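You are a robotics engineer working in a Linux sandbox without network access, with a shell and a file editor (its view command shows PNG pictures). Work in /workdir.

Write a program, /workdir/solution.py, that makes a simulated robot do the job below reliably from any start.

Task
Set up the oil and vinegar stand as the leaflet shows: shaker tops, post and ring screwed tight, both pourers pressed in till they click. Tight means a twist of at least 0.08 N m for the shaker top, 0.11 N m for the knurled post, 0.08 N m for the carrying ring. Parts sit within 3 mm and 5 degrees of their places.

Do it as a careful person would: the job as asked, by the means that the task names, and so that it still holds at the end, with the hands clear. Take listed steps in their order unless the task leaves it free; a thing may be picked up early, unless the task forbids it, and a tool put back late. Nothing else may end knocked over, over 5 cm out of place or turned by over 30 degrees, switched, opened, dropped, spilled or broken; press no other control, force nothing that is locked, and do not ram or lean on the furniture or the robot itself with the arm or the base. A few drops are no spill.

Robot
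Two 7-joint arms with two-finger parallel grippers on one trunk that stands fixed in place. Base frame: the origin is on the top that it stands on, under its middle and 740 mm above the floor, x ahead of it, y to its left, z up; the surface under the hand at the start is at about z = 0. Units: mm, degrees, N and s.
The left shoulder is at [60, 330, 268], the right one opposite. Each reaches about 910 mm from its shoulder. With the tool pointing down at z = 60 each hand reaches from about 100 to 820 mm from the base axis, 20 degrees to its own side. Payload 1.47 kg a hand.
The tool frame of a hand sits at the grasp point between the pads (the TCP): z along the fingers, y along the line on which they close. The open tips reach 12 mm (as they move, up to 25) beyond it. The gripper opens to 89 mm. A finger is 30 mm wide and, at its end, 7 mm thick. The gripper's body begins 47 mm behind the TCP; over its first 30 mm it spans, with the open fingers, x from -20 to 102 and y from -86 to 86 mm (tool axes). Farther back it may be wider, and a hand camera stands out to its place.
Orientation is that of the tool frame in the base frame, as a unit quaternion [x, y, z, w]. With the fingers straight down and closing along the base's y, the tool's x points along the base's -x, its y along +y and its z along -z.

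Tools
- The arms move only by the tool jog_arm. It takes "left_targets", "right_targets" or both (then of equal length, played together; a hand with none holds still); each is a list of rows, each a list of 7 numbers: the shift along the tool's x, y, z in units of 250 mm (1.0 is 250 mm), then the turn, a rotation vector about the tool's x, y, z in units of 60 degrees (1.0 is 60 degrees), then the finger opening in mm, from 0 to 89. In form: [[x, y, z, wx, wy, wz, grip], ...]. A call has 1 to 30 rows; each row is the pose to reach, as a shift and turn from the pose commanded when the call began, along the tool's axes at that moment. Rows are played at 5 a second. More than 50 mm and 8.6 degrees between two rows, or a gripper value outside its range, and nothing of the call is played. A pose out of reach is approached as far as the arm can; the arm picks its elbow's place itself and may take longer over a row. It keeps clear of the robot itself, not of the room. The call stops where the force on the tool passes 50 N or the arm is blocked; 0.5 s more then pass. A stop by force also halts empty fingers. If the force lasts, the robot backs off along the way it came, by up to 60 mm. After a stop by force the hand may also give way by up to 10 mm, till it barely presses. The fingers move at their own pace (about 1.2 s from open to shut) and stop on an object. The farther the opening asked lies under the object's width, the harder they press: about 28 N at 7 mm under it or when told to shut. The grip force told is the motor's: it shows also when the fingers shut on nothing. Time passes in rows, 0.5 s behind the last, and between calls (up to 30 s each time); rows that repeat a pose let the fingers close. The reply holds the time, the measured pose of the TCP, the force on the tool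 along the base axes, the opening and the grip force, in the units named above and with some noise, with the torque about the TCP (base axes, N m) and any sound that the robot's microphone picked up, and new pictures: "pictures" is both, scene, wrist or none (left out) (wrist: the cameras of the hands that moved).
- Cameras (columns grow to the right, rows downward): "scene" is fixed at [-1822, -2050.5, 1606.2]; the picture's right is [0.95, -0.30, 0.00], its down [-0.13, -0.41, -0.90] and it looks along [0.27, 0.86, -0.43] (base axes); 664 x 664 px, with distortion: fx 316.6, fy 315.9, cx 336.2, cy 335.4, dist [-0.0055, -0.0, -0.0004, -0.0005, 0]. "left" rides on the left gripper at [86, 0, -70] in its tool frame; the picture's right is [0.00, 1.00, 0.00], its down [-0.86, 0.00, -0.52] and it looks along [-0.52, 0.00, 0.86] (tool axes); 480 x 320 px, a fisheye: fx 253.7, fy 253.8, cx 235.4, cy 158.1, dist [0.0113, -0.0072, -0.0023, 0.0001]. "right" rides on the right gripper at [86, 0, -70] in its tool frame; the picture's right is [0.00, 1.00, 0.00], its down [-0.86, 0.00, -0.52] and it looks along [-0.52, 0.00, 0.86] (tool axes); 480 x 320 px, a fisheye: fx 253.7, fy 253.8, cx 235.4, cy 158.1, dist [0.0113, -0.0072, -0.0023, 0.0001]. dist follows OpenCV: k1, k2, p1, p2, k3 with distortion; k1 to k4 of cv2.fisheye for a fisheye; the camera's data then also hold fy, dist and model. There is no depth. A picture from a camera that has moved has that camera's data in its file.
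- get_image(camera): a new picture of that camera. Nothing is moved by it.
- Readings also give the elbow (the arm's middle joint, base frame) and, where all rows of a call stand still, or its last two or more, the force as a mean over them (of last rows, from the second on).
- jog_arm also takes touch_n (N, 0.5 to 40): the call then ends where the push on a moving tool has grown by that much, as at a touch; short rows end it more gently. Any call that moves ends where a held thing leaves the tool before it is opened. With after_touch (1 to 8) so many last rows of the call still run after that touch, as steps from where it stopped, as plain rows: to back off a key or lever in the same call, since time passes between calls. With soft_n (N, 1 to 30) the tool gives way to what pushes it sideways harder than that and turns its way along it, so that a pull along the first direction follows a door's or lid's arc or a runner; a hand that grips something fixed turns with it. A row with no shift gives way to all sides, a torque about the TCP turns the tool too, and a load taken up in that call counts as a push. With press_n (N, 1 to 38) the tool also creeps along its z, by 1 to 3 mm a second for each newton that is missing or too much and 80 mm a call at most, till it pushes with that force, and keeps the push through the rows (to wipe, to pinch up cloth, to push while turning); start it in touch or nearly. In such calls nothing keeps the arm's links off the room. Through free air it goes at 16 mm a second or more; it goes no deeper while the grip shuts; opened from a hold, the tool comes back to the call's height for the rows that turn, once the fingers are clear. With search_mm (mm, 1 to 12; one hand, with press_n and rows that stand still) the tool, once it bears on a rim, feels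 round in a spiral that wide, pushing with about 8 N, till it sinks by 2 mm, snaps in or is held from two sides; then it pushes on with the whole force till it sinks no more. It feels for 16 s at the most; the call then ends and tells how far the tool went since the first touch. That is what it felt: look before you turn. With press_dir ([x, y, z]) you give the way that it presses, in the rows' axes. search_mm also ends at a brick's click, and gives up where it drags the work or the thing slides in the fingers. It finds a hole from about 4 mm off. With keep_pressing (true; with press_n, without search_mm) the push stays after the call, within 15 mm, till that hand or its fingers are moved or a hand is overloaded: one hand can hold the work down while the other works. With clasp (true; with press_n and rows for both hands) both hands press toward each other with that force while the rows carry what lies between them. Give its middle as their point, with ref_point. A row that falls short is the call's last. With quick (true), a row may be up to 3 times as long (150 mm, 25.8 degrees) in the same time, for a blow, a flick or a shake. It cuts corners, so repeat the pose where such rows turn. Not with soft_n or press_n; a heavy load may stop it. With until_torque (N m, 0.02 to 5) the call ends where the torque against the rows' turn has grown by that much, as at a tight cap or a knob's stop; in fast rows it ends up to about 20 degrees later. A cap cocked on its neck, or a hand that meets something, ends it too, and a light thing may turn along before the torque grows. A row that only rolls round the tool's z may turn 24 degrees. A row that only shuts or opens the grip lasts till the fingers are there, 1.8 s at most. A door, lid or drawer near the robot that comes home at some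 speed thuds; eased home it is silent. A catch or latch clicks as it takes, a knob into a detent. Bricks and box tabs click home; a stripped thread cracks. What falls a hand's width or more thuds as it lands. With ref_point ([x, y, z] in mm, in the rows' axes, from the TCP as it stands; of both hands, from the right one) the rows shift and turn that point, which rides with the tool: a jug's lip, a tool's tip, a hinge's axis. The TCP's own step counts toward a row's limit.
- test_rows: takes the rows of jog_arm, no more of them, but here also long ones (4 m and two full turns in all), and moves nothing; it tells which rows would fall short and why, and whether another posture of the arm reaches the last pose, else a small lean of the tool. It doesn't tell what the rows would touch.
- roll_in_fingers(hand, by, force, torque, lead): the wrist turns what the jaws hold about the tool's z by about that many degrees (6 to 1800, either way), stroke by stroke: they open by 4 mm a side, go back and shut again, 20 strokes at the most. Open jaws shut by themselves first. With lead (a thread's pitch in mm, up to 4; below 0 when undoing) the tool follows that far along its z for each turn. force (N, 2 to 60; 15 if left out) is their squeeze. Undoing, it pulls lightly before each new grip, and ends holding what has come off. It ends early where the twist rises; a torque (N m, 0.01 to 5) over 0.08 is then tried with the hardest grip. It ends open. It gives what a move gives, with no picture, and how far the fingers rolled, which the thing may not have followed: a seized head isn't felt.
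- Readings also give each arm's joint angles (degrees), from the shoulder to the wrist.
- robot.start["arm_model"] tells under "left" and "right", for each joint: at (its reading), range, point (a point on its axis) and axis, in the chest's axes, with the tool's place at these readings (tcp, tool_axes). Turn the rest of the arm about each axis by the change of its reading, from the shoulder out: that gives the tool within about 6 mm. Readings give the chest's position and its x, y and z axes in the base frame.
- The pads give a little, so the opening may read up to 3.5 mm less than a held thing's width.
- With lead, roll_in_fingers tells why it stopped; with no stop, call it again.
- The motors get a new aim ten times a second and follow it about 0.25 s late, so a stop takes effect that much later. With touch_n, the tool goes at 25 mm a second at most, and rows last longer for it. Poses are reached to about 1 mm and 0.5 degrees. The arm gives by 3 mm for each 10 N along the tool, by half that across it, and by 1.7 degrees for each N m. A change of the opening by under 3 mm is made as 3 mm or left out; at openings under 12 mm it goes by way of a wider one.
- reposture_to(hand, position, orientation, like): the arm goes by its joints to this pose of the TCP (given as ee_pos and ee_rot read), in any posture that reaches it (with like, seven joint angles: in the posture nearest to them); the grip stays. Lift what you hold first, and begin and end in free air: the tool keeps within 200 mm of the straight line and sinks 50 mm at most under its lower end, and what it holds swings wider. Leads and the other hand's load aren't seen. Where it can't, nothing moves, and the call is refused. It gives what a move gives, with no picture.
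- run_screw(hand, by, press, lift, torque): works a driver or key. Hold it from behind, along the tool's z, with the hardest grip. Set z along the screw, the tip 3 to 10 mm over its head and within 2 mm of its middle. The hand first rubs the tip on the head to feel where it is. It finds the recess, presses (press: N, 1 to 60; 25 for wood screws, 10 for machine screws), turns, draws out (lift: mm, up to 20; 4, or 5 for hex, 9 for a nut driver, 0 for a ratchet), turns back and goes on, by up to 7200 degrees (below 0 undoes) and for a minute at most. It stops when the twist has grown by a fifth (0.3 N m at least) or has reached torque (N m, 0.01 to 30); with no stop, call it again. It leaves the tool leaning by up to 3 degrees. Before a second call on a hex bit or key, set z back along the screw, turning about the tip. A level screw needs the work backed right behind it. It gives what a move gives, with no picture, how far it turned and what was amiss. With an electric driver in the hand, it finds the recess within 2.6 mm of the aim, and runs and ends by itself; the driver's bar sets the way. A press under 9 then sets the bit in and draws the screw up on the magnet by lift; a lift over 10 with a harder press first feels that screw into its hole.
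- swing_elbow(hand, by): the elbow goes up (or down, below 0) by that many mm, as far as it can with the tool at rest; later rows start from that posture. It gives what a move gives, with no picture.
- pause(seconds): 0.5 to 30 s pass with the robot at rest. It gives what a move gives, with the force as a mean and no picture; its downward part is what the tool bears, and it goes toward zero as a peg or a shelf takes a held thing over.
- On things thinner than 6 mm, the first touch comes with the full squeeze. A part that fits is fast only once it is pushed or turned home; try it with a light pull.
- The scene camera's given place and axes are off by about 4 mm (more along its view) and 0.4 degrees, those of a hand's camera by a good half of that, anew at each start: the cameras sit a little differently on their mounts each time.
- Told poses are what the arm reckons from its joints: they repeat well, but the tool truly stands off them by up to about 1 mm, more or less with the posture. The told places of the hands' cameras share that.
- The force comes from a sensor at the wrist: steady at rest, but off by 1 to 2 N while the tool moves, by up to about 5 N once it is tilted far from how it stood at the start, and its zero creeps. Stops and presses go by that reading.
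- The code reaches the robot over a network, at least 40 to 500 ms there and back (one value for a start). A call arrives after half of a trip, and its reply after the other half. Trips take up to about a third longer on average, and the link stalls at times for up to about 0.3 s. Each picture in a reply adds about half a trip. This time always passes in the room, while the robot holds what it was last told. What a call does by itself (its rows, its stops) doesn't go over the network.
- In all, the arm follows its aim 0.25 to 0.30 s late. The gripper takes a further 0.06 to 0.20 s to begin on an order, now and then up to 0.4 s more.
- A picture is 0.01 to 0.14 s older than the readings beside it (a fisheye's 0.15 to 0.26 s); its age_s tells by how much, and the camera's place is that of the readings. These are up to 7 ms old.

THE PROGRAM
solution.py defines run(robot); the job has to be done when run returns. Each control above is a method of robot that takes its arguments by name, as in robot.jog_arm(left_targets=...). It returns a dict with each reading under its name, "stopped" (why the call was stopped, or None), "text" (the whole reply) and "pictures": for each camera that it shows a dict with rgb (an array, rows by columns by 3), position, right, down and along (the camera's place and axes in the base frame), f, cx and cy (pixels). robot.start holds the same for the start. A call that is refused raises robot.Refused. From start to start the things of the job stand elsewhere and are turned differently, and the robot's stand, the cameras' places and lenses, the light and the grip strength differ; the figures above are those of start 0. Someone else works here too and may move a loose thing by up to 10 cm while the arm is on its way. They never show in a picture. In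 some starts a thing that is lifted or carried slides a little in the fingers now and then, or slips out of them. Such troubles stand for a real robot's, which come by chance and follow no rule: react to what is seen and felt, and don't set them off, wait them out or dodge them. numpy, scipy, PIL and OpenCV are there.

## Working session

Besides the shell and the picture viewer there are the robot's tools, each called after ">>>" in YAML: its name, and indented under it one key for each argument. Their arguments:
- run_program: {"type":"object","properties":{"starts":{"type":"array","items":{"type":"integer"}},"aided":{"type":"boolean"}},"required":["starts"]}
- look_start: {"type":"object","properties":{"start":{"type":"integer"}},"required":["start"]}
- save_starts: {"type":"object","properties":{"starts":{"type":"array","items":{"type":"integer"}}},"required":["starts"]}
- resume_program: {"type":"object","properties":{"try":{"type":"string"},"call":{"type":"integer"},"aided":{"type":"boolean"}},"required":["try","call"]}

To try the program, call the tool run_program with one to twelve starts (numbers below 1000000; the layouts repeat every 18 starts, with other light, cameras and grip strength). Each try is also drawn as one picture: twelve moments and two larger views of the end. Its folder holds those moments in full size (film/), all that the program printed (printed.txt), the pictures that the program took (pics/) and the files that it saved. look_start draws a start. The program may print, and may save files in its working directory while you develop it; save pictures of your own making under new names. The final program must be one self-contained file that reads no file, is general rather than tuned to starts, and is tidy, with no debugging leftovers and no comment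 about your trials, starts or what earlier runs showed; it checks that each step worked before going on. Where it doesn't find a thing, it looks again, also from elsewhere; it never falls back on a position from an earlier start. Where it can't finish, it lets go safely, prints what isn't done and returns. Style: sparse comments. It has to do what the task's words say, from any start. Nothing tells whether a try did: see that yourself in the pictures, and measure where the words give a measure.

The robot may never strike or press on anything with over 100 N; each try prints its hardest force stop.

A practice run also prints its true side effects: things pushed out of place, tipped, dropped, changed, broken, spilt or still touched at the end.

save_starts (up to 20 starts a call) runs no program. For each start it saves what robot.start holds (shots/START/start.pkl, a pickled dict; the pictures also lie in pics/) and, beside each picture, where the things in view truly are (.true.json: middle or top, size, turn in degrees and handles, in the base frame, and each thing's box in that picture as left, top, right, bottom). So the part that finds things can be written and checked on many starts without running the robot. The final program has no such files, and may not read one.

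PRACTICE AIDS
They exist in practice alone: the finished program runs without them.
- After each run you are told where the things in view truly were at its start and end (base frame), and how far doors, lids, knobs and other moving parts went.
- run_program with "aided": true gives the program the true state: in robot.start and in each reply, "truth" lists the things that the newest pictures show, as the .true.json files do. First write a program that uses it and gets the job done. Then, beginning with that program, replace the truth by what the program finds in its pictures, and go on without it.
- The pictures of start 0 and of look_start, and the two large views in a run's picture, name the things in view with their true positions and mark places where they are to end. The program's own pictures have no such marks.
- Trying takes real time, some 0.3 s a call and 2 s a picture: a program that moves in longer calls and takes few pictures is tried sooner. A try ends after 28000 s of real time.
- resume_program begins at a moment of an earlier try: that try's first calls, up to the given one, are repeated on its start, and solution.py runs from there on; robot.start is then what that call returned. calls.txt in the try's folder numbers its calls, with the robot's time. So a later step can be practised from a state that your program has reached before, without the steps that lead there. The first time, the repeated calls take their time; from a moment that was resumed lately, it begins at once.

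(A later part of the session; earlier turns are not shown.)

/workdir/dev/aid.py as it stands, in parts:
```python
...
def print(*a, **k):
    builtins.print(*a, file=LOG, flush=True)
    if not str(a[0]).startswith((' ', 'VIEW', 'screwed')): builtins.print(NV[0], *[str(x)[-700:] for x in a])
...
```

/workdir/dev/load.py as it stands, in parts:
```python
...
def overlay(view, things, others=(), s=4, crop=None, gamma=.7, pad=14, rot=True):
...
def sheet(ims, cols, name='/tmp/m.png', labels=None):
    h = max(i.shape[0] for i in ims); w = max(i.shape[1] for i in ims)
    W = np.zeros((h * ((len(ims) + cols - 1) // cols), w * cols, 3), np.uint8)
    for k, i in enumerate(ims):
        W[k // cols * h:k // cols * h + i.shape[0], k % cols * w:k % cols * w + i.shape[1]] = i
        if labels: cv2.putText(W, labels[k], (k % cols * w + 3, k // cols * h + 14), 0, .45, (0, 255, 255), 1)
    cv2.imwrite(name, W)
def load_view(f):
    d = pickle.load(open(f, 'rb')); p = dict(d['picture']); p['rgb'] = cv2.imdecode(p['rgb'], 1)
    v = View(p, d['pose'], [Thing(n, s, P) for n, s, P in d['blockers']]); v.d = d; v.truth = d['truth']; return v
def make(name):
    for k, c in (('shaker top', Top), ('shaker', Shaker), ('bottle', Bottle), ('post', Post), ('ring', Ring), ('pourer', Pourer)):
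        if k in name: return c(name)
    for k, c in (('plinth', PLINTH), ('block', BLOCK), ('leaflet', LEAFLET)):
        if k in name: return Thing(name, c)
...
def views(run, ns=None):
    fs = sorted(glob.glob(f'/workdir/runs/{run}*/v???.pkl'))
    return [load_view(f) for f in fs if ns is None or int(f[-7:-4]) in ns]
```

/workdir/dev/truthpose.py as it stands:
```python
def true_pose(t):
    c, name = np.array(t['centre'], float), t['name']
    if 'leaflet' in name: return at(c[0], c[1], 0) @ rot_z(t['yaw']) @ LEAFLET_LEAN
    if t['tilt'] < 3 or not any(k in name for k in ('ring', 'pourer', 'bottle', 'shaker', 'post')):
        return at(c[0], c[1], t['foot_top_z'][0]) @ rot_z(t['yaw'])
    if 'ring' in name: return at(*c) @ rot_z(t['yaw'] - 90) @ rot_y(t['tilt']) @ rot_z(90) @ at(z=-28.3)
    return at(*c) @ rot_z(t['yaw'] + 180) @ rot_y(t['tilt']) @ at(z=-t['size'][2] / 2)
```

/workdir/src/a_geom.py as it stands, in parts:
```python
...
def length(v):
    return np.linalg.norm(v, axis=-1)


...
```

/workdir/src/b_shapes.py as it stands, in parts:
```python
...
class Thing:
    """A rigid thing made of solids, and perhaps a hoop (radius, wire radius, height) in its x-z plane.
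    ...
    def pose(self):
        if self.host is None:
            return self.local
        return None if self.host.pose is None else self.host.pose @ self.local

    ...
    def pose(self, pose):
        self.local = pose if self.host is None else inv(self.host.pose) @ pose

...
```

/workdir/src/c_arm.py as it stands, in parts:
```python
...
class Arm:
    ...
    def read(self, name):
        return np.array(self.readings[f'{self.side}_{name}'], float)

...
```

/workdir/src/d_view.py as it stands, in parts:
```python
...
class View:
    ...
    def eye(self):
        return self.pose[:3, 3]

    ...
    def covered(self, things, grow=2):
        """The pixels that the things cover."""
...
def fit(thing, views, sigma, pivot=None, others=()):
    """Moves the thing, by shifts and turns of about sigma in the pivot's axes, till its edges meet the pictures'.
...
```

>>> run_program:
  starts: [4,5,6,7,8,9,10,11,12,13,14,15]
  aided: true

```text
start 4: the program ran to its end; ended at 47 s after 40 calls; force stops 0; side effects: none; picture: runs/028_start4/film.png
truly, at the start (base frame, mm): salt shaker middle [126.0, -180.0, 29.0], turned -56.0 degrees; pepper shaker middle [248.0, 88.0, 29.0], turned 19.0 degrees; oil bottle middle [264.0, 231.0, 58.0], turned -8.0 degrees; vinegar bottle middle [118.0, 135.0, 58.0], turned -6.0 degrees; shaker top middle [123.0, 3.0, 9.0], turned 1.0 degrees; shaker top middle [512.0, -113.0, 9.0], turned 52.0 degrees; knurled post middle [403.0, -184.0, 75.0], turned -45.0 degrees; carrying ring middle [378.0, -11.0, 7.0], turned 94.0 degrees; pourer middle [368.0, -299.0, 11.0], turned -77.0 degrees; pourer middle [624.0, -311.0, 11.0], turned -46.0 degrees; leaflet middle [550.0, 81.0, 133.0], turned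 -50.0 degrees; fittings block middle [446.0, -226.0, 10.0], turned -45.0 degrees; marble plinth middle [251.0, -102.0, 20.0], turned -45.0 degrees
truly, at the end (base frame, mm): salt shaker middle [126.0, -180.0, 29.0], turned -56.0 degrees; pepper shaker middle [248.0, 88.0, 29.0], turned 19.0 degrees; oil bottle middle [264.0, 231.0, 58.0], turned -8.0 degrees; vinegar bottle middle [118.0, 135.0, 58.0], turned -6.0 degrees; shaker top middle [123.0, 3.0, 9.0], turned 1.0 degrees; shaker top middle [512.0, -113.0, 9.0], turned 52.0 degrees; knurled post middle [403.0, -184.0, 75.0], turned -45.0 degrees; carrying ring middle [378.0, -11.0, 7.0], turned 94.0 degrees; pourer middle [368.0, -299.0, 11.0], turned -77.0 degrees; pourer middle [624.0, -311.0, 11.0], turned -46.0 degrees; leaflet middle [550.0, 81.0, 133.0], turned -50.0 degrees; fittings block middle [446.0, -226.0, 10.0], turned -45.0 degrees; marble plinth middle [251.0, -102.0, 20.0], turned -45.0 degrees

start 5: the program ran to its end; ended at 65 s after 40 calls; force stops 0; side effects: none; picture: runs/028_start5/film.png
truly, at the start (base frame, mm): salt shaker middle [232.0, -69.0, 29.0], turned 56.0 degrees; pepper shaker middle [184.0, 147.0, 29.0], turned -42.0 degrees; oil bottle middle [300.0, 33.0, 58.0], turned 63.0 degrees; vinegar bottle middle [164.0, -44.0, 58.0], turned 142.0 degrees; shaker top middle [504.0, -87.0, 9.0], turned 79.0 degrees; shaker top middle [315.0, -281.0, 9.0], turned -86.0 degrees; knurled post middle [546.0, -206.0, 75.0], turned -29.0 degrees; carrying ring middle [537.0, -409.0, 7.0], turned -136.0 degrees; pourer middle [449.0, -266.0, 11.0], turned -35.0 degrees; pourer middle [683.0, -408.0, 11.0], turned 81.0 degrees; leaflet middle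 [626.0, 13.0, 133.0], turned -44.0 degrees; marble plinth middle [357.0, -138.0, 20.0], turned -45.0 degrees; fittings block middle [599.0, -235.0, 10.0], turned -29.0 degrees
truly, at the end (base frame, mm): salt shaker middle [232.0, -69.0, 29.0], turned 56.0 degrees; pepper shaker middle [184.0, 147.0, 29.0], turned -42.0 degrees; oil bottle middle [300.0, 33.0, 58.0], turned 63.0 degrees; vinegar bottle middle [164.0, -44.0, 58.0], turned 142.0 degrees; shaker top middle [504.0, -87.0, 9.0], turned 79.0 degrees; shaker top middle [315.0, -281.0, 9.0], turned -86.0 degrees; knurled post middle [546.0, -206.0, 75.0], turned -29.0 degrees; carrying ring middle [537.0, -409.0, 7.0], turned -136.0 degrees; pourer middle [449.0, -266.0, 11.0], turned -35.0 degrees; leaflet middle [626.0, 13.0, 133.0], turned -44.0 degrees; marble plinth middle [357.0, -138.0, 20.0], turned -45.0 degrees; fittings block middle [599.0, -235.0, 10.0], turned -29.0 degrees

start 6: the program ran to its end; ended at 48 s after 39 calls; force stops 0; side effects: none; picture: runs/028_start6/film.png
truly, at the start (base frame, mm): salt shaker middle [97.0, -135.0, 29.0], turned -69.0 degrees; pepper shaker middle [227.0, 134.0, 29.0], turned 38.0 degrees; oil bottle middle [145.0, 26.0, 58.0], turned 18.0 degrees; vinegar bottle middle [372.0, 33.0, 58.0], turned -17.0 degrees; shaker top middle [200.0, -208.0, 9.0], turned -53.0 degrees; shaker top middle [525.0, -121.0, 9.0], turned -27.0 degrees; knurled post middle [427.0, -236.0, 75.0], turned -44.0 degrees; carrying ring middle [371.0, -319.0, 7.0], turned 155.0 degrees; pourer middle [605.0, -236.0, 11.0], turned 30.0 degrees; pourer middle [670.0, -324.0, 11.0], turned 146.0 degrees; leaflet middle [497.0, 158.0, 133.0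], turned -48.0 degrees; marble plinth middle [322.0, -103.0, 20.0], turned -45.0 degrees; fittings block middle [470.0, -278.0, 10.0], turned -44.0 degrees
truly, at the end (base frame, mm): salt shaker middle [97.0, -135.0, 29.0], turned -69.0 degrees; pepper shaker middle [227.0, 134.0, 29.0], turned 38.0 degrees; oil bottle middle [145.0, 26.0, 58.0], turned 18.0 degrees; vinegar bottle middle [372.0, 33.0, 58.0], turned -17.0 degrees; shaker top middle [200.0, -208.0, 9.0], turned -53.0 degrees; shaker top middle [525.0, -121.0, 9.0], turned -27.0 degrees; knurled post middle [427.0, -236.0, 75.0], turned -44.0 degrees; carrying ring middle [371.0, -319.0, 7.0], turned 155.0 degrees; pourer middle [605.0, -236.0, 11.0], turned 30.0 degrees; pourer middle [670.0, -324.0, 11.0], turned 146.0 degrees; leaflet middle [497.0, 158.0, 133.0], turned -48.0 degrees; marble plinth middle [322.0, -103.0, 20.0], turned -45.0 degrees; fittings block middle [470.0, -278.0, 10.0], turned -44.0 degrees

start 7: the program ran to its end; ended at 47 s after 40 calls; force stops 0; side effects: none; picture: runs/028_start7/film.png
truly, at the start (base frame, mm): salt shaker middle [92.0, -86.0, 29.0], turned 29.0 degrees; pepper shaker middle [277.0, 121.0, 29.0], turned 132.0 degrees; oil bottle middle [386.0, 30.0, 58.0], turned -44.0 degrees; vinegar bottle middle [52.0, 106.0, 58.0], turned 43.0 degrees; shaker top middle [139.0, -131.0, 9.0], turned 121.0 degrees; shaker top middle [184.0, -194.0, 9.0], turned 24.0 degrees; knurled post middle [394.0, -156.0, 75.0], turned -54.0 degrees; carrying ring middle [527.0, -49.0, 7.0], turned -97.0 degrees; pourer middle [268.0, -263.0, 11.0], turned -170.0 degrees; pourer middle [442.0, -14.0, 11.0], turned -48.0 degrees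; leaflet middle [383.0, 239.0, 133.0], turned -42.0 degrees; fittings block middle [430.0, -204.0, 10.0], turned -54.0 degrees; marble plinth middle [251.0, -32.0, 20.0], turned -45.0 degrees
truly, at the end (base frame, mm): salt shaker middle [92.0, -86.0, 29.0], turned 29.0 degrees; pepper shaker middle [277.0, 121.0, 29.0], turned 132.0 degrees; oil bottle middle [386.0, 30.0, 58.0], turned -44.0 degrees; vinegar bottle middle [52.0, 106.0, 58.0], turned 43.0 degrees; shaker top middle [139.0, -131.0, 9.0], turned 121.0 degrees; shaker top middle [184.0, -194.0, 9.0], turned 24.0 degrees; knurled post middle [394.0, -156.0, 75.0], turned -54.0 degrees; carrying ring middle [527.0, -49.0, 7.0], turned -97.0 degrees; pourer middle [268.0, -263.0, 11.0], turned -170.0 degrees; pourer middle [442.0, -14.0, 11.0], turned -48.0 degrees; marble plinth middle [251.0, -32.0, 20.0], turned -45.0 degrees; leaflet middle [383.0, 239.0, 133.0], turned -42.0 degrees; fittings block middle [430.0, -204.0, 10.0], turned -54.0 degrees

start 8: the program ran to its end; ended at 46 s after 40 calls; force stops 0; side effects: none; picture: runs/028_start8/film.png
truly, at the start (base frame, mm): salt shaker middle [199.0, 226.0, 29.0], turned 98.0 degrees; pepper shaker middle [171.0, -161.0, 29.0], turned 32.0 degrees; oil bottle middle [77.0, -105.0, 58.0], turned -68.0 degrees; vinegar bottle middle [101.0, 138.0, 58.0], turned 40.0 degrees; shaker top middle [394.0, 13.0, 9.0], turned -156.0 degrees; shaker top middle [544.0, -281.0, 9.0], turned -104.0 degrees; knurled post middle [415.0, -117.0, 75.0], turned -45.0 degrees; carrying ring middle [333.0, -223.0, 7.0], turned -67.0 degrees; pourer middle [485.0, -94.0, 11.0], turned -42.0 degrees; pourer middle [416.0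, -201.0, 11.0], turned -37.0 degrees; leaflet middle [545.0, 126.0, 133.0], turned -58.0 degrees; fittings block middle [457.0, -159.0, 10.0], turned -45.0 degrees; marble plinth middle [251.0, -32.0, 20.0], turned -45.0 degrees
truly, at the end (base frame, mm): salt shaker middle [199.0, 226.0, 29.0], turned 98.0 degrees; pepper shaker middle [171.0, -161.0, 29.0], turned 32.0 degrees; oil bottle middle [77.0, -105.0, 58.0], turned -68.0 degrees; vinegar bottle middle [101.0, 138.0, 58.0], turned 40.0 degrees; shaker top middle [394.0, 13.0, 9.0], turned -156.0 degrees; shaker top middle [544.0, -281.0, 9.0], turned -104.0 degrees; knurled post middle [415.0, -117.0, 75.0], turned -45.0 degrees; carrying ring middle [333.0, -223.0, 7.0], turned -67.0 degrees; pourer middle [485.0, -94.0, 11.0], turned -42.0 degrees; pourer middle [416.0, -201.0, 11.0], turned -37.0 degrees; leaflet middle [545.0, 126.0, 133.0], turned -58.0 degrees; fittings block middle [457.0, -159.0, 10.0], turned -45.0 degrees; water glass middle [895.0, -124.0, 45.0], turned -20.0 degrees; marble plinth middle [251.0, -32.0, 20.0], turned -45.0 degrees

start 9: the program ran to its end; ended at 64 s after 39 calls; force stops 0; side effects: none; picture: runs/028_start9/film.png
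truly, at the start (base frame, mm): salt shaker middle [285.0, 72.0, 29.0], turned -176.0 degrees; pepper shaker middle [263.0, -248.0, 29.0], turned -161.0 degrees; oil bottle middle [78.0, 80.0, 58.0], turned -126.0 degrees; vinegar bottle middle [439.0, -7.0, 58.0], turned 26.0 degrees; shaker top middle [185.0, -172.0, 9.0], turned -144.0 degrees; shaker top middle [481.0, -475.0, 9.0], turned 1.0 degrees; knurled post middle [509.0, -219.0, 75.0], turned -45.0 degrees; carrying ring middle [413.0, -378.0, 7.0], turned -17.0 degrees; pourer middle [673.0, -133.0, 11.0], turned -68.0 degrees; pourer middle [575.0, -449.0, 11.0], turned -42.0 degrees; leaflet middle [532.0, 175.0, 133.0], turned -55.0 degrees; marble plinth middle [357.0, -138.0, 20.0], turned -45.0 degrees; fittings block middle [552.0, -262.0, 10.0], turned -45.0 degrees
truly, at the end (base frame, mm): salt shaker middle [285.0, 72.0, 29.0], turned -176.0 degrees; pepper shaker middle [263.0, -248.0, 29.0], turned -161.0 degrees; oil bottle middle [78.0, 80.0, 58.0], turned -126.0 degrees; vinegar bottle middle [439.0, -7.0, 58.0], turned 26.0 degrees; shaker top middle [185.0, -172.0, 9.0], turned -144.0 degrees; shaker top middle [481.0, -475.0, 9.0], turned 1.0 degrees; knurled post middle [509.0, -219.0, 75.0], turned -45.0 degrees; carrying ring middle [413.0, -378.0, 7.0], turned -17.0 degrees; pourer middle [673.0, -133.0, 11.0], turned -68.0 degrees; pourer middle [575.0, -449.0, 11.0], turned -42.0 degrees; leaflet middle [532.0, 175.0, 133.0], turned -55.0 degrees; marble plinth middle [357.0, -138.0, 20.0], turned -45.0 degrees; fittings block middle [552.0, -262.0, 10.0], turned -45.0 degrees

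start 10: the program ran to its end; ended at 46 s after 40 calls; force stops 0; side effects: none; picture: runs/028_start10/film.png
truly, at the start (base frame, mm): salt shaker middle [380.0, 238.0, 29.0], turned 57.0 degrees; pepper shaker middle [378.0, 174.0, 29.0], turned -9.0 degrees; oil bottle middle [182.0, 106.0, 58.0], turned -152.0 degrees; vinegar bottle middle [455.0, -26.0, 58.0], turned -63.0 degrees; shaker top middle [183.0, -311.0, 9.0], turned -91.0 degrees; shaker top middle [386.0, -230.0, 9.0], turned 155.0 degrees; knurled post middle [290.0, -259.0, 75.0], turned -86.0 degrees; carrying ring middle [160.0, -128.0, 7.0], turned -135.0 degrees; pourer middle [491.0, -430.0, 11.0], turned 135.0 degrees; pourer middle [438.0, -123.0, 11.0], turned -177.0 degrees; leaflet middle [620.0, -136.0, 133.0], turned -93.0 degrees; marble plinth middle [305.0, -50.0, 20.0], turned -90.0 degrees; fittings block middle [294.0, -319.0, 10.0], turned -86.0 degrees; water glass middle [695.0, -570.0, 45.0], turned -65.0 degrees
truly, at the end (base frame, mm): salt shaker middle [380.0, 238.0, 29.0], turned 57.0 degrees; pepper shaker middle [378.0, 174.0, 29.0], turned -9.0 degrees; oil bottle middle [182.0, 106.0, 58.0], turned -152.0 degrees; vinegar bottle middle [455.0, -26.0, 58.0], turned -63.0 degrees; shaker top middle [183.0, -311.0, 9.0], turned -91.0 degrees; shaker top middle [386.0, -230.0, 9.0], turned 155.0 degrees; knurled post middle [290.0, -259.0, 75.0], turned -86.0 degrees; carrying ring middle [160.0, -128.0, 7.0], turned -135.0 degrees; pourer middle [491.0, -430.0, 11.0], turned 135.0 degrees; pourer middle [438.0, -123.0, 11.0], turned -177.0 degrees; fittings block middle [294.0, -319.0, 10.0], turned -86.0 degrees; leaflet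 middle [620.0, -136.0, 133.0], turned -93.0 degrees; water glass middle [695.0, -570.0, 45.0], turned -65.0 degrees

start 11: the program ran to its end; ended at 49 s after 40 calls; force stops 0; side effects: none; picture: runs/028_start11/film.png
truly, at the start (base frame, mm): salt shaker middle [127.0, 136.0, 29.0], turned 157.0 degrees; pepper shaker middle [72.0, 63.0, 29.0], turned -20.0 degrees; oil bottle middle [79.0, -131.0, 58.0], turned 11.0 degrees; vinegar bottle middle [159.0, 243.0, 58.0], turned 97.0 degrees; shaker top middle [523.0, -286.0, 9.0], turned 39.0 degrees; shaker top middle [282.0, -245.0, 9.0], turned -124.0 degrees; knurled post middle [403.0, -113.0, 75.0], turned -45.0 degrees; carrying ring middle [182.0, -162.0, 7.0], turned 18.0 degrees; pourer middle [393.0, -319.0, 11.0], turned -139.0 degrees; pourer middle [317.0, 66.0, 11.0], turned -91.0 degrees; leaflet middle [541.0, 104.0, 133.0], turned -43.0 degrees; fittings block middle [446.0, -155.0, 10.0], turned -45.0 degrees; marble plinth middle [251.0, -32.0, 20.0], turned -45.0 degrees
truly, at the end (base frame, mm): salt shaker middle [127.0, 136.0, 29.0], turned 157.0 degrees; pepper shaker middle [72.0, 63.0, 29.0], turned -20.0 degrees; oil bottle middle [79.0, -131.0, 58.0], turned 11.0 degrees; vinegar bottle middle [159.0, 243.0, 58.0], turned 97.0 degrees; shaker top middle [523.0, -286.0, 9.0], turned 39.0 degrees; shaker top middle [282.0, -245.0, 9.0], turned -124.0 degrees; knurled post middle [403.0, -113.0, 75.0], turned -45.0 degrees; carrying ring middle [182.0, -162.0, 7.0], turned 18.0 degrees; pourer middle [393.0, -319.0, 11.0], turned -139.0 degrees; pourer middle [317.0, 66.0, 11.0], turned -91.0 degrees; fittings block middle [446.0, -155.0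, 10.0], turned -45.0 degrees; leaflet middle [541.0, 104.0, 133.0], turned -43.0 degrees; marble plinth middle [251.0, -32.0, 20.0], turned -45.0 degrees

start 12: the program ran to its end; ended at 64 s after 39 calls; force stops 0; side effects: none; picture: runs/028_start12/film.png
truly, at the start (base frame, mm): salt shaker middle [267.0, -314.0, 29.0], turned -101.0 degrees; pepper shaker middle [196.0, 253.0, 29.0], turned 16.0 degrees; oil bottle middle [166.0, -34.0, 58.0], turned -40.0 degrees; vinegar bottle middle [207.0, 113.0, 58.0], turned -10.0 degrees; shaker top middle [696.0, -230.0, 9.0], turned -12.0 degrees; shaker top middle [348.0, -350.0, 9.0], turned -36.0 degrees; knurled post middle [478.0, -174.0, 75.0], turned -47.0 degrees; carrying ring middle [446.0, -424.0, 7.0], turned 39.0 degrees; pourer middle [428.0, -241.0, 11.0], turned -156.0 degrees; pourer middle [514.0, -83.0, 11.0], turned 105.0 degrees; leaflet middle [524.0, 125.0, 133.0], turned -47.0 degrees; marble plinth middle [322.0, -102.0, 20.0], turned -45.0 degrees; fittings block middle [519.0, -218.0, 10.0], turned -47.0 degrees
truly, at the end (base frame, mm): salt shaker middle [267.0, -314.0, 29.0], turned -101.0 degrees; pepper shaker middle [196.0, 253.0, 29.0], turned 16.0 degrees; oil bottle middle [166.0, -34.0, 58.0], turned -40.0 degrees; vinegar bottle middle [207.0, 113.0, 58.0], turned -10.0 degrees; shaker top middle [696.0, -230.0, 9.0], turned -12.0 degrees; shaker top middle [348.0, -350.0, 9.0], turned -36.0 degrees; knurled post middle [478.0, -174.0, 75.0], turned -47.0 degrees; carrying ring middle [446.0, -424.0, 7.0], turned 39.0 degrees; pourer middle [428.0, -241.0, 11.0], turned -156.0 degrees; pourer middle [514.0, -83.0, 11.0], turned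 105.0 degrees; leaflet middle [524.0, 125.0, 133.0], turned -47.0 degrees; marble plinth middle [322.0, -102.0, 20.0], turned -45.0 degrees; fittings block middle [519.0, -218.0, 10.0], turned -47.0 degrees

start 13: the program ran to its end; ended at 53 s after 43 calls; force stops 0; side effects: none; picture: runs/028_start13/film.png
truly, at the start (base frame, mm): salt shaker middle [71.0, -115.0, 29.0], turned -7.0 degrees; pepper shaker middle [142.0, 210.0, 29.0], turned 162.0 degrees; oil bottle middle [262.0, 123.0, 58.0], turned 99.0 degrees; shaker top middle [250.0, -260.0, 9.0], turned 142.0 degrees; shaker top middle [442.0, -91.0, 9.0], turned 167.0 degrees; knurled post middle [368.0, -148.0, 75.0], turned -45.0 degrees; carrying ring middle [305.0, 17.0, 7.0], turned -70.0 degrees; pourer middle [497.0, -317.0, 11.0], turned -149.0 degrees; pourer middle [526.0, -223.0, 11.0], turned -51.0 degrees; leaflet middle [459.0, 169.0, 133.0], turned -48.0 degrees; water glass middle [859.0, -159.0, 45.0], turned -20.0 degrees; fittings block middle [410.0, -191.0, 10.0], turned -45.0 degrees; marble plinth middle [216.0, -67.0, 20.0], turned -45.0 degrees; ouzo bottle middle [1064.0, -364.0, 90.0], turned -95.0 degrees
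truly, at the end (base frame, mm): salt shaker middle [71.0, -115.0, 29.0], turned -7.0 degrees; pepper shaker middle [142.0, 210.0, 29.0], turned 162.0 degrees; oil bottle middle [262.0, 123.0, 58.0], turned 99.0 degrees; vinegar bottle middle [-20.0, 135.0, 58.0], turned 20.0 degrees; shaker top middle [250.0, -260.0, 9.0], turned 142.0 degrees; shaker top middle [442.0, -91.0, 9.0], turned 167.0 degrees; knurled post middle [368.0, -148.0, 75.0], turned -45.0 degrees; carrying ring middle [305.0, 17.0, 7.0], turned -70.0 degrees; pourer middle [497.0, -317.0, 11.0], turned -149.0 degrees; pourer middle [526.0, -223.0, 11.0], turned -51.0 degrees; marble plinth middle [216.0, -67.0, 20.0], turned -45.0 degrees; fittings block middle [410.0, -191.0, 10.0], turned -45.0 degrees; leaflet middle [459.0, 169.0, 133.0], turned -48.0 degrees

start 14: the program ran to its end; ended at 62 s after 39 calls; force stops 0; side effects: none; picture: runs/028_start14/film.png
truly, at the start (base frame, mm): salt shaker middle [107.0, 3.0, 29.0], turned -96.0 degrees; pepper shaker middle [185.0, -148.0, 29.0], turned 60.0 degrees; oil bottle middle [340.0, 135.0, 58.0], turned 91.0 degrees; vinegar bottle middle [214.0, -40.0, 58.0], turned 88.0 degrees; shaker top middle [343.0, -356.0, 9.0], turned 94.0 degrees; shaker top middle [711.0, -308.0, 9.0], turned 141.0 degrees; knurled post middle [530.0, -285.0, 75.0], turned -42.0 degrees; carrying ring middle [489.0, -313.0, 7.0], turned 35.0 degrees; pourer middle [401.0, -459.0, 11.0], turned 62.0 degrees; pourer middle [657.0, -461.0, 11.0], turned -128.0 degrees; leaflet middle [692.0, -7.0, 133.0], turned -38.0 degrees; marble plinth middle [392.0, -173.0, 20.0], turned -45.0 degrees; fittings block middle [574.0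, -326.0, 10.0], turned -42.0 degrees
truly, at the end (base frame, mm): salt shaker middle [107.0, 3.0, 29.0], turned -96.0 degrees; pepper shaker middle [185.0, -148.0, 29.0], turned 60.0 degrees; oil bottle middle [340.0, 135.0, 58.0], turned 91.0 degrees; vinegar bottle middle [214.0, -40.0, 58.0], turned 88.0 degrees; shaker top middle [343.0, -356.0, 9.0], turned 94.0 degrees; shaker top middle [711.0, -308.0, 9.0], turned 141.0 degrees; knurled post middle [530.0, -285.0, 75.0], turned -42.0 degrees; carrying ring middle [489.0, -313.0, 7.0], turned 35.0 degrees; pourer middle [401.0, -459.0, 11.0], turned 62.0 degrees; pourer middle [657.0, -461.0, 11.0], turned -128.0 degrees; leaflet middle [692.0, -7.0, 133.0], turned -38.0 degrees; marble plinth middle [392.0, -173.0, 20.0], turned -45.0 degrees; fittings block middle [574.0, -326.0, 10.0], turned -42.0 degrees

start 15: the program ran to its end; ended at 46 s after 40 calls; force stops 0; side effects: none; picture: runs/028_start15/film.png
truly, at the start (base frame, mm): salt shaker middle [278.0, 133.0, 29.0], turned -73.0 degrees; pepper shaker middle [100.0, 32.0, 29.0], turned 1.0 degrees; oil bottle middle [425.0, 17.0, 58.0], turned 117.0 degrees; vinegar bottle middle [218.0, 215.0, 58.0], turned 102.0 degrees; shaker top middle [459.0, -298.0, 9.0], turned 122.0 degrees; shaker top middle [349.0, -181.0, 9.0], turned 13.0 degrees; knurled post middle [395.0, -121.0, 75.0], turned -43.0 degrees; carrying ring middle [617.0, -215.0, 7.0], turned -145.0 degrees; pourer middle [534.0, -127.0, 11.0], turned -5.0 degrees; leaflet middle [435.0, 273.0, 133.0], turned -56.0 degrees; fittings block middle [439.0, -161.0, 10.0], turned -43.0 degrees; marble plinth middle [251.0, -32.0, 20.0], turned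 -45.0 degrees
truly, at the end (base frame, mm): salt shaker middle [278.0, 133.0, 29.0], turned -73.0 degrees; pepper shaker middle [100.0, 32.0, 29.0], turned 1.0 degrees; oil bottle middle [425.0, 17.0, 58.0], turned 117.0 degrees; vinegar bottle middle [218.0, 215.0, 58.0], turned 102.0 degrees; shaker top middle [459.0, -298.0, 9.0], turned 122.0 degrees; shaker top middle [349.0, -181.0, 9.0], turned 13.0 degrees; knurled post middle [395.0, -121.0, 75.0], turned -43.0 degrees; carrying ring middle [617.0, -215.0, 7.0], turned -145.0 degrees; pourer middle [92.0, -199.0, 11.0], turned -120.0 degrees; pourer middle [534.0, -127.0, 11.0], turned -5.0 degrees; marble plinth middle [251.0, -32.0, 20.0], turned -45.0 degrees; fittings block middle [439.0, -161.0, 10.0], turned -43.0 degrees; leaflet middle [435.0, 273.0, 133.0], turned -56.0 degrees
```

```bash
cd /workdir && cat > dev/grid.py <<'E'
exec(open('/workdir/dev/load.py').read())
ims=[];lab=[]
for a in sys.argv[1:]:
    r,n=a.split(':')
    for v in views(r,[int(k) for k in n.split(',')]):
        ims.append(overlay(v,[],s=1,rot=False)); lab.append(a)
sheet(ims,3,labels=lab)
E
python dev/grid.py 028_start4:1,2,3,4,5,6,7,8,9,10,11 && cp /tmp/m.png /tmp/a.png && python dev/grid.py 028_start5:3 028_start6:3 028_start7:3 028_start8:3 028_start9:3 028_start10:3 028_start11:3 028_start12:3 028_start13:3 028_start14:3 028_start15:3 024_start2:3; grep -h found runs/028_start4/log.txt | head -20
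```

```text
  found pepper shaker [248.0, 88.0, 29.0] 0
  found oil bottle [264.0, 231.0, 58.0] 0
  found vinegar bottle [118.0, 135.0, 58.0] 0
  found shaker top [123.0, 3.0, 9.0] 0
  found shaker top [512.0, -113.0, 9.0] 0
  found knurled post [403.0, -184.0, 75.0] 0
  found carrying ring [378.0, -11.0, 7.0] 98
  found leaflet [550.0, 81.0, 133.0] 0
  found plinth [251.0, -102.0, 20.0] 0
  found block [446.0, -226.0, 10.0] 0
  found pourer [368.0, -299.0, 11.0] 90
  found pourer [624.0, -311.0, 11.0] 90
  found salt shaker [126.0, -180.0, 29.0] 0
```

View /tmp/a.png

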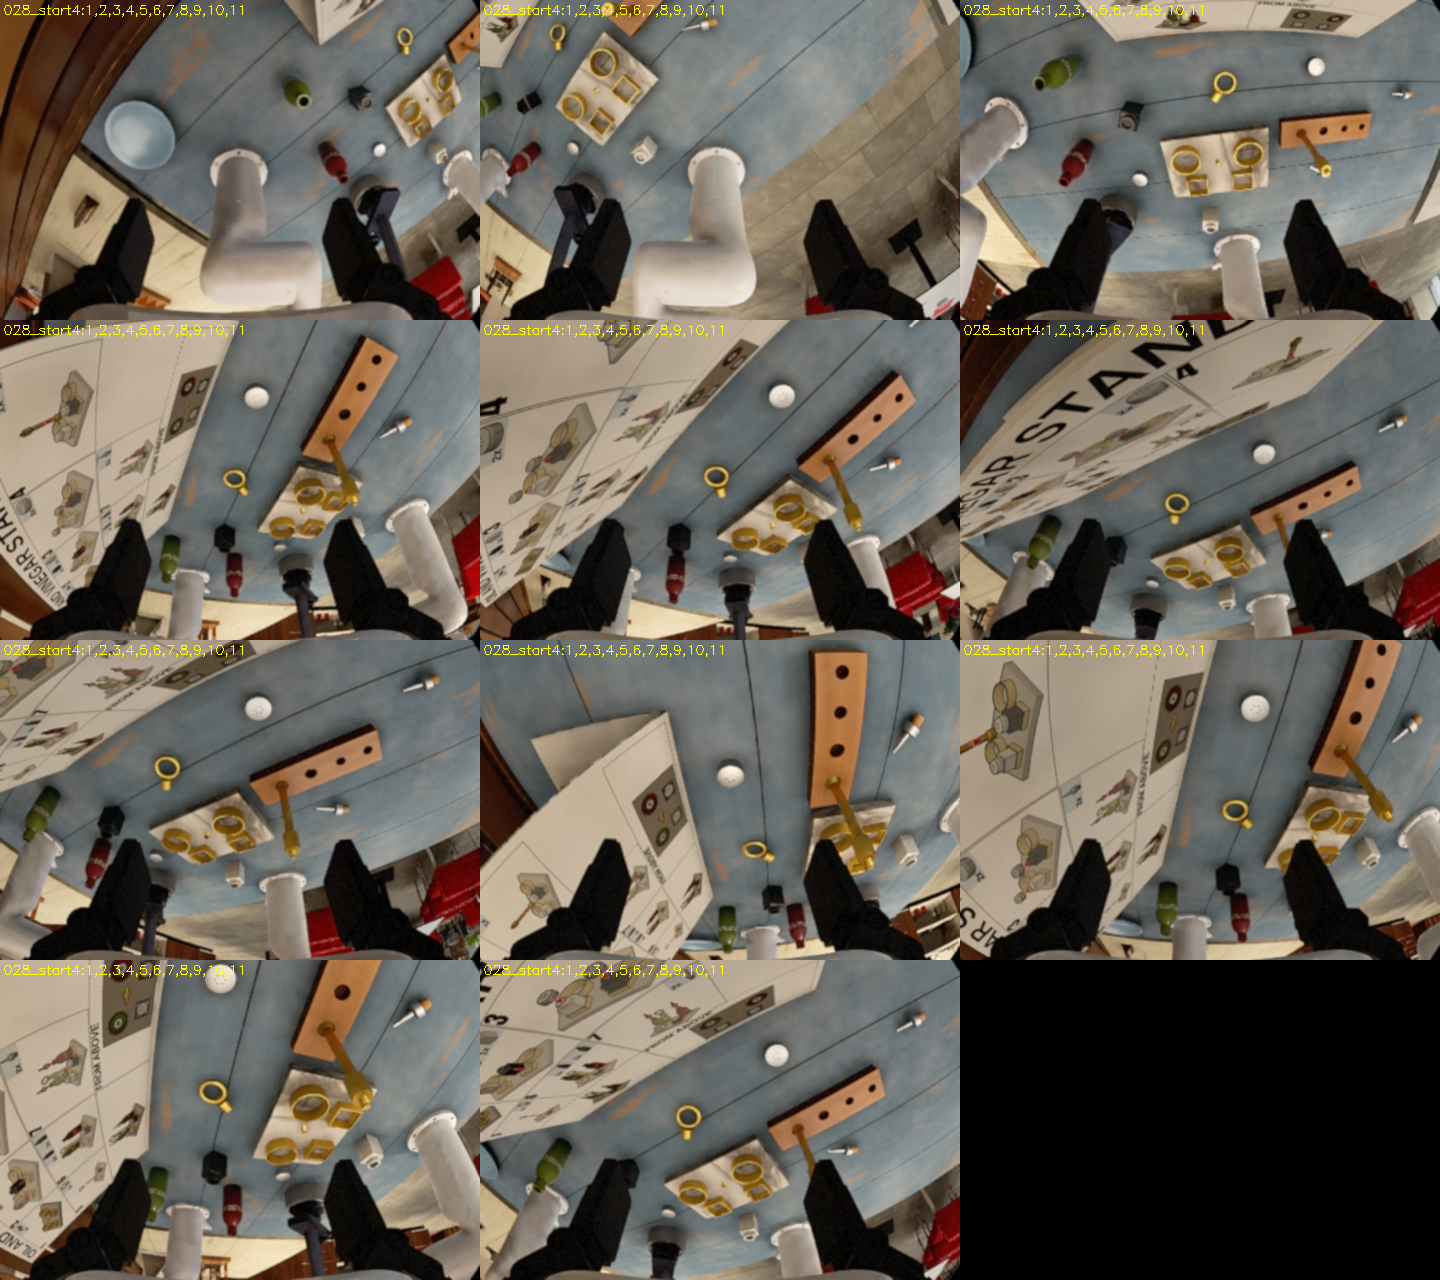

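View /tmp/m.png

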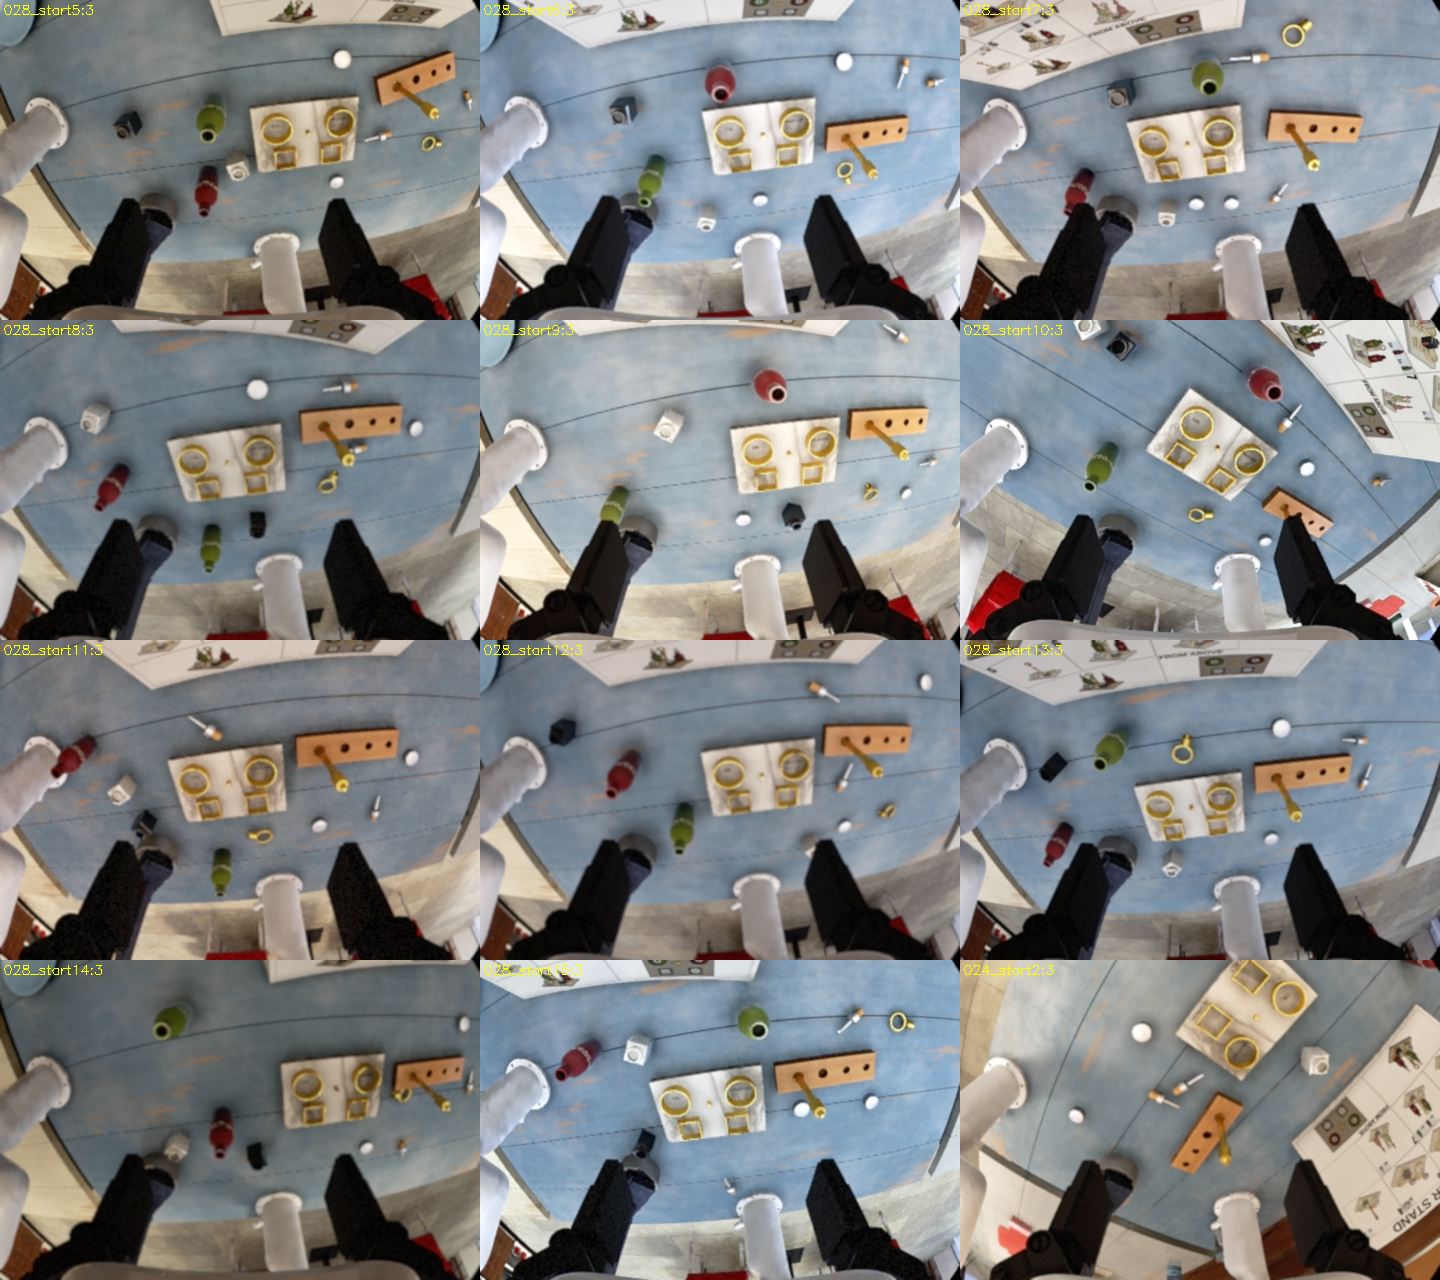

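```bash
cd /workdir && cat > dev/colours.py <<'E'
exec(open('/workdir/dev/load.py').read()); exec(open('/workdir/dev/truthpose.py').read())
import collections
def rays(v):
    uv = np.mgrid[:320, :480][::-1].transpose(1, 2, 0); p = (uv - v.centre) / v.focal; b = length(p) + 1e-9; a = b.copy()
    for _ in range(4): a = b / np.polyval(v.lens, np.minimum(a, 1.2) ** 2)
    return np.dstack([p * (np.sin(a) / b)[..., None], np.cos(a)]) @ v.pose[:3, :3].T
D = collections.defaultdict(list); rng = np.random.default_rng(0)
for d in sorted(glob.glob('/workdir/runs/028*')) + sorted(glob.glob('/workdir/runs/024*')):
    for f in sorted(glob.glob(d + '/v???.pkl'))[:5]:
        v = load_view(f); th = []
        for t in v.truth:
            o = make(t['name'])
            if o is not None and 'ouzo' not in t['name']: o.pose = true_pose(t); th.append(o)
        r = rays(v); P = v.eye - r * (v.eye[2] / np.minimum(r[..., 2], -.01))[..., None]
        blk = v.covered(v.blockers, 4)
        on = (length(P - [330, 0, 0]) < 380) & (P[..., 0] > 60) & ~blk
        if on.sum() < 2000: continue
        tab = on & ~v.covered(th, 3); med = np.median(v.image[tab], 0); med2 = np.median(v.image[on], 0)
        rel = v.image - med
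        D['_med'].append(np.r_[med, med2 - med]); D['table'].append(rel[tab][rng.integers(tab.sum(), size=1500)])
        for o in th:
            if length(o.middle - v.eye) > 700: continue
            oth = v.covered([x for x in th if x is not o], 2) | blk
            if o.name not in ('leaflet',): fit(o, [v], [1, 1, 0, 0, 0, 1], None, [x for x in th if x is not o])
            groups = {'': slice(None)}
            if 'pourer' in o.name: groups = {' cork': slice(0, 1), ' collar': slice(1, 2)}
            if 'plinth' in o.name: groups = {' slab': slice(0, 1)}
            if 'ring' in o.name: groups = {'': slice(0, 1)}
            if 'leaflet' in o.name: groups = {'': slice(0, 1)}
            for g, s in groups.items():
                m = v.covered([Thing('x', o.solids[s], o.pose)], 0)
                if 'plinth' in o.name: m &= ~v.covered([Thing('x', o.solids[2:], o.pose)], 1)
                m = (cv2.erode(m.astype(np.uint8), np.ones((3, 3), np.uint8)) > 0) & ~oth
                if m.sum() > 8: D[o.name + g].append(rel[m][rng.integers(m.sum(), size=200)])
pickle.dump(dict(D), open('/tmp/colours.pkl', 'wb'))
M = np.array([[1/3, 1/3, 1/3], [1, -1, 0], [.5, .5, -1]])
print(np.percentile(np.array(D.pop('_med')), [0, 10, 50, 90, 100], axis=0))
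for k, a in D.items():
    x = np.vstack(a) @ M.T; m = np.array([np.median(b @ M.T, 0) for b in a])
    print(f'{k:22s} n {len(a):3d} med', np.median(x, 0).round(), 'p5', np.percentile(x, 5, axis=0).round(), 'p95', np.percentile(x, 95, axis=0).round(), ' view-med min', m.min(0).round(), 'max', m.max(0).round())
W = np.zeros((700, 1400, 3), np.uint8)
cols = dict(table=(255, 120, 0), salt=(255, 255, 255), pepper=(120, 120, 120), oil=(0, 200, 0), vinegar=(0, 0, 200), top=(255, 0, 255), post=(0, 255, 255), ring=(0, 200, 200), cork=(0, 140, 255), collar=(255, 150, 200), leaflet=(100, 160, 130), block=(80, 120, 200), slab=(200, 255, 200))
pts = [(p, c) for k, a in D.items() for kk, c in cols.items() if kk in k for p in (np.vstack(a) @ M.T)[rng.integers(len(a) * 200, size=6000 if k == 'table' else 1200)]]
for i in rng.permutation(len(pts)):
    (l, a, b), c = pts[i]
    cv2.circle(W, (int(150 + 2.4 * b), int(300 - 2 * l)), 1, c, -1); cv2.circle(W, (int(850 + 2.4 * b), int(550 - 3 * a)), 1, c, -1)
cv2.imwrite('/tmp/m.png', W)
E
python dev/colours.py
```

```text
[[584.21 593.83 595.4   -3.64  -9.19 -11.16]
 [604.84 611.98 611.94  -1.34  -1.95  -4.75]
 [622.4  636.57 642.42   2.25  -0.13  -2.2 ]
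 [652.11 664.55 679.12   7.97   2.42  -0.78]
 [686.83 697.22 702.82  19.6   10.26   2.96]]
table                  n  80 med [-0.  0. -0.] p5 [-36.  -6.  -7.] p95 [26. 19. 26.]  view-med min [-3. -4. -6.] max [1. 2. 3.]
salt shaker            n  69 med [16. 18. 25.] p5 [-51.  10.  12.] p95 [70. 24. 35.]  view-med min [-40.  11.  14.] max [63. 23. 32.]
pepper shaker          n  66 med [-142.    9.    8.] p5 [-188.   -5.   -7.] p95 [-34.  22.  27.]  view-med min [-188.   -5.   -4.] max [-50.  22.  26.]
oil bottle             n  72 med [-89.   1.  64.] p5 [-156.  -10.   11.] p95 [-24.  13. 118.]  view-med min [-138.   -9.   26.] max [-59.   8.  91.]
vinegar bottle         n  69 med [-115.   71.   43.] p5 [-166.   19.    7.] p95 [-36. 132.  74.]  view-med min [-162.   32.   19.] max [-89. 111.  62.]
carrying ring          n  53 med [ 6. 31. 99.] p5 [-92.  17.  57.] p95 [ 64.  49. 139.]  view-med min [-96.  18.  69.] max [ 52.  45. 119.]
pourer cork            n  89 med [13. 42. 68.] p5 [-52.  13.  14.] p95 [ 82.  59. 102.]  view-med min [-37.  12.  12.] max [ 74.  60. 100.]
pourer collar          n  92 med [18. 15. 17.] p5 [-75.   5.   3.] p95 [94. 40. 57.]  view-med min [-48.   6.   6.] max [81. 39. 55.]
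leaflet                n  60 med [46. 20. 27.] p5 [-58.   3.   3.] p95 [73. 29. 47.]  view-med min [-37.   4.   2.] max [76. 24. 33.]
shaker top             n 107 med [63. 13. 14.] p5 [-79.   2.   1.] p95 [104.  21.  27.]  view-med min [-55.  -2.  -2.] max [110.  24.  33.]
knurled post           n  59 med [-54.  44. 118.] p5 [-90.  19.  53.] p95 [ 49.  72. 152.]  view-med min [-78.  11.  53.] max [ 60.  70. 144.]
fittings block         n  50 med [-0. 61. 91.] p5 [-150.   40.   44.] p95 [ 25.  71. 108.]  view-med min [-115.   46.   38.] max [ 25.  68. 108.]
marble plinth slab     n  57 med [52. 24. 33.] p5 [ 6. 15. 20.] p95 [76. 28. 41.]  view-med min [33. 11. 16.] max [69. 27. 38.]
```

View /tmp/m.png

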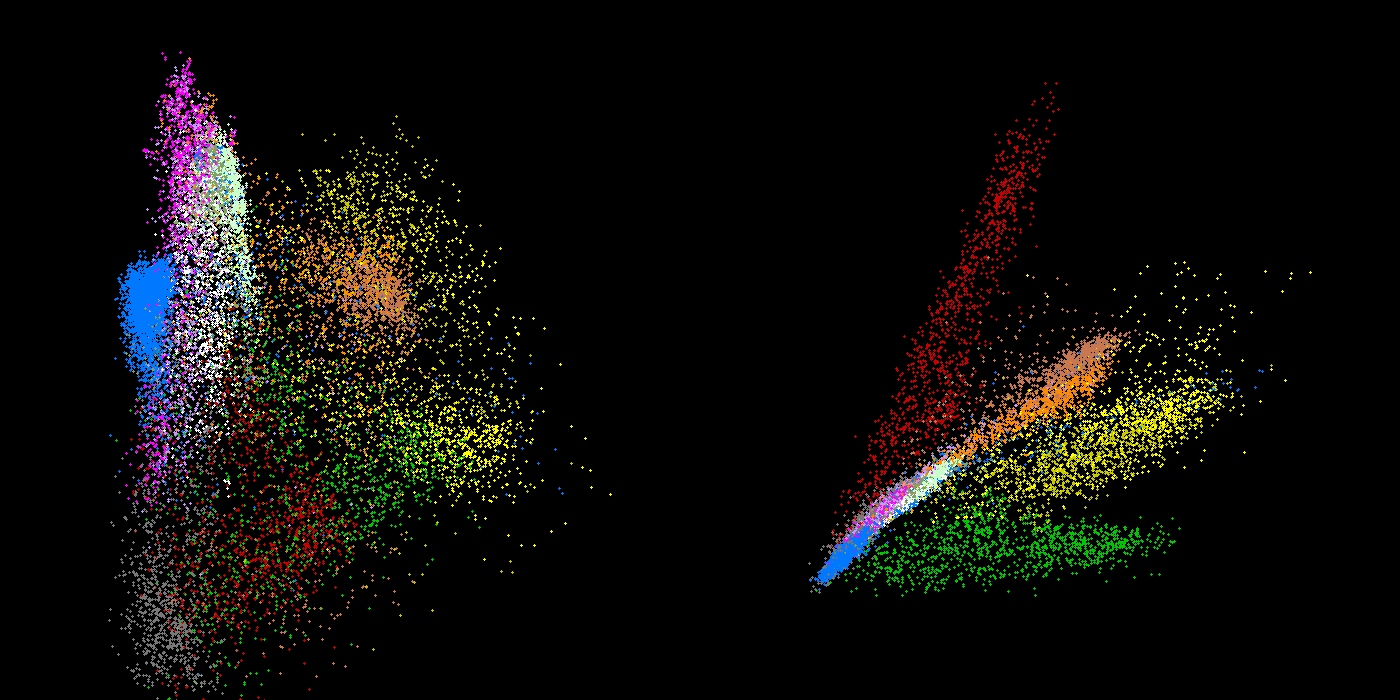

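```bash
cd /workdir && cat > dev/mat.py <<'E'
exec(open('/workdir/dev/load.py').read())
def rays(v):
    uv = np.mgrid[:320, :480][::-1].transpose(1, 2, 0); p = (uv - v.centre) / v.focal; b = length(p) + 1e-9; a = b.copy()
    for _ in range(4): a = b / np.polyval(v.lens, np.minimum(a, 1.2) ** 2)
    return np.dstack([p * (np.sin(a) / b)[..., None], np.cos(a)]) @ v.pose[:3, :3].T
AX = np.array([[1/3, 1/3, 1/3], [.5, .5, -1], [.65, -1.35, .7]], np.float32)
MAT = np.array([[40, 24, 0, 45, 9, 5], [-145, 8, 3, 38, 11, 6], [-90, 64, -44, 42, 28, 20], [-115, 43, 41, 42, 20, 20], [-20, 105, -36, 55, 30, 14], [-10, 80, -3, 45, 20, 8]], np.float32)
def dens(x, m, s): return np.prod((1 + ((x - m) / s) ** 2 / 6) ** -3.5 / s, -1)
def materials(v):
    r = rays(v); P = v.eye - r * (v.eye[2] / np.minimum(r[..., 2], -.01))[..., None]
    on = (length(P - [330, 0, 0]) < 380) & (P[..., 0] > 60) & ~v.covered(v.blockers, 4)
    x = v.image @ AX.T
    blue = on & (x[..., 1] < np.percentile(x[on, 1], 50)) & (x[..., 0] > np.median(x[on, 0]) - 60)
    x = x - np.median(x[blue], 0) - [0, 3, 0]
    x = x.astype(np.float32)
    w = dens(x, np.float32([0, 0, 0]), np.float32([25, 8, 5])); w = w / w.max() + 1e-4
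    bg = cv2.GaussianBlur(x * w[..., None], (0, 0), 12) / (cv2.GaussianBlur(w, (0, 0), 12)[..., None] + .02)
    d = x - bg
    p = [dens(x, m[:3], m[3:]) for m in MAT]
    table = 4 * dens(d, 0, np.float32([10, 4, 3])) + dens(d, np.float32([-35, 0, 0]), np.float32([25, 5, 4])) + .15 * dens(d, np.float32([5, 25, 0]), np.float32([10, 18, 4]))
    p = np.dstack(p + [table]); return p / (p.sum(-1, keepdims=True) + 1e-7)
C = np.array([[255, 255, 255], [160, 0, 160], [0, 200, 0], [0, 0, 255], [0, 255, 255], [0, 120, 255], [90, 40, 0]])
ims=[];lab=[]
for a in sys.argv[1:]:
    r,n=a.split(':')
    for v in views(r,[int(k) for k in n.split(',')]):
        t0 = time.time(); ims.append((materials(v) @ C).astype(np.uint8)); lab.append(a)
print(time.time() - t0)
sheet(ims,3,labels=lab)
E
python dev/mat.py 028_start5:3 028_start6:3 028_start7:3 028_start8:3 028_start9:3 028_start10:3 028_start11:3 028_start12:3 028_start4:1 028_start14:3 028_start4:8 024_start2:3
```

```text
0.08166313171386719
```

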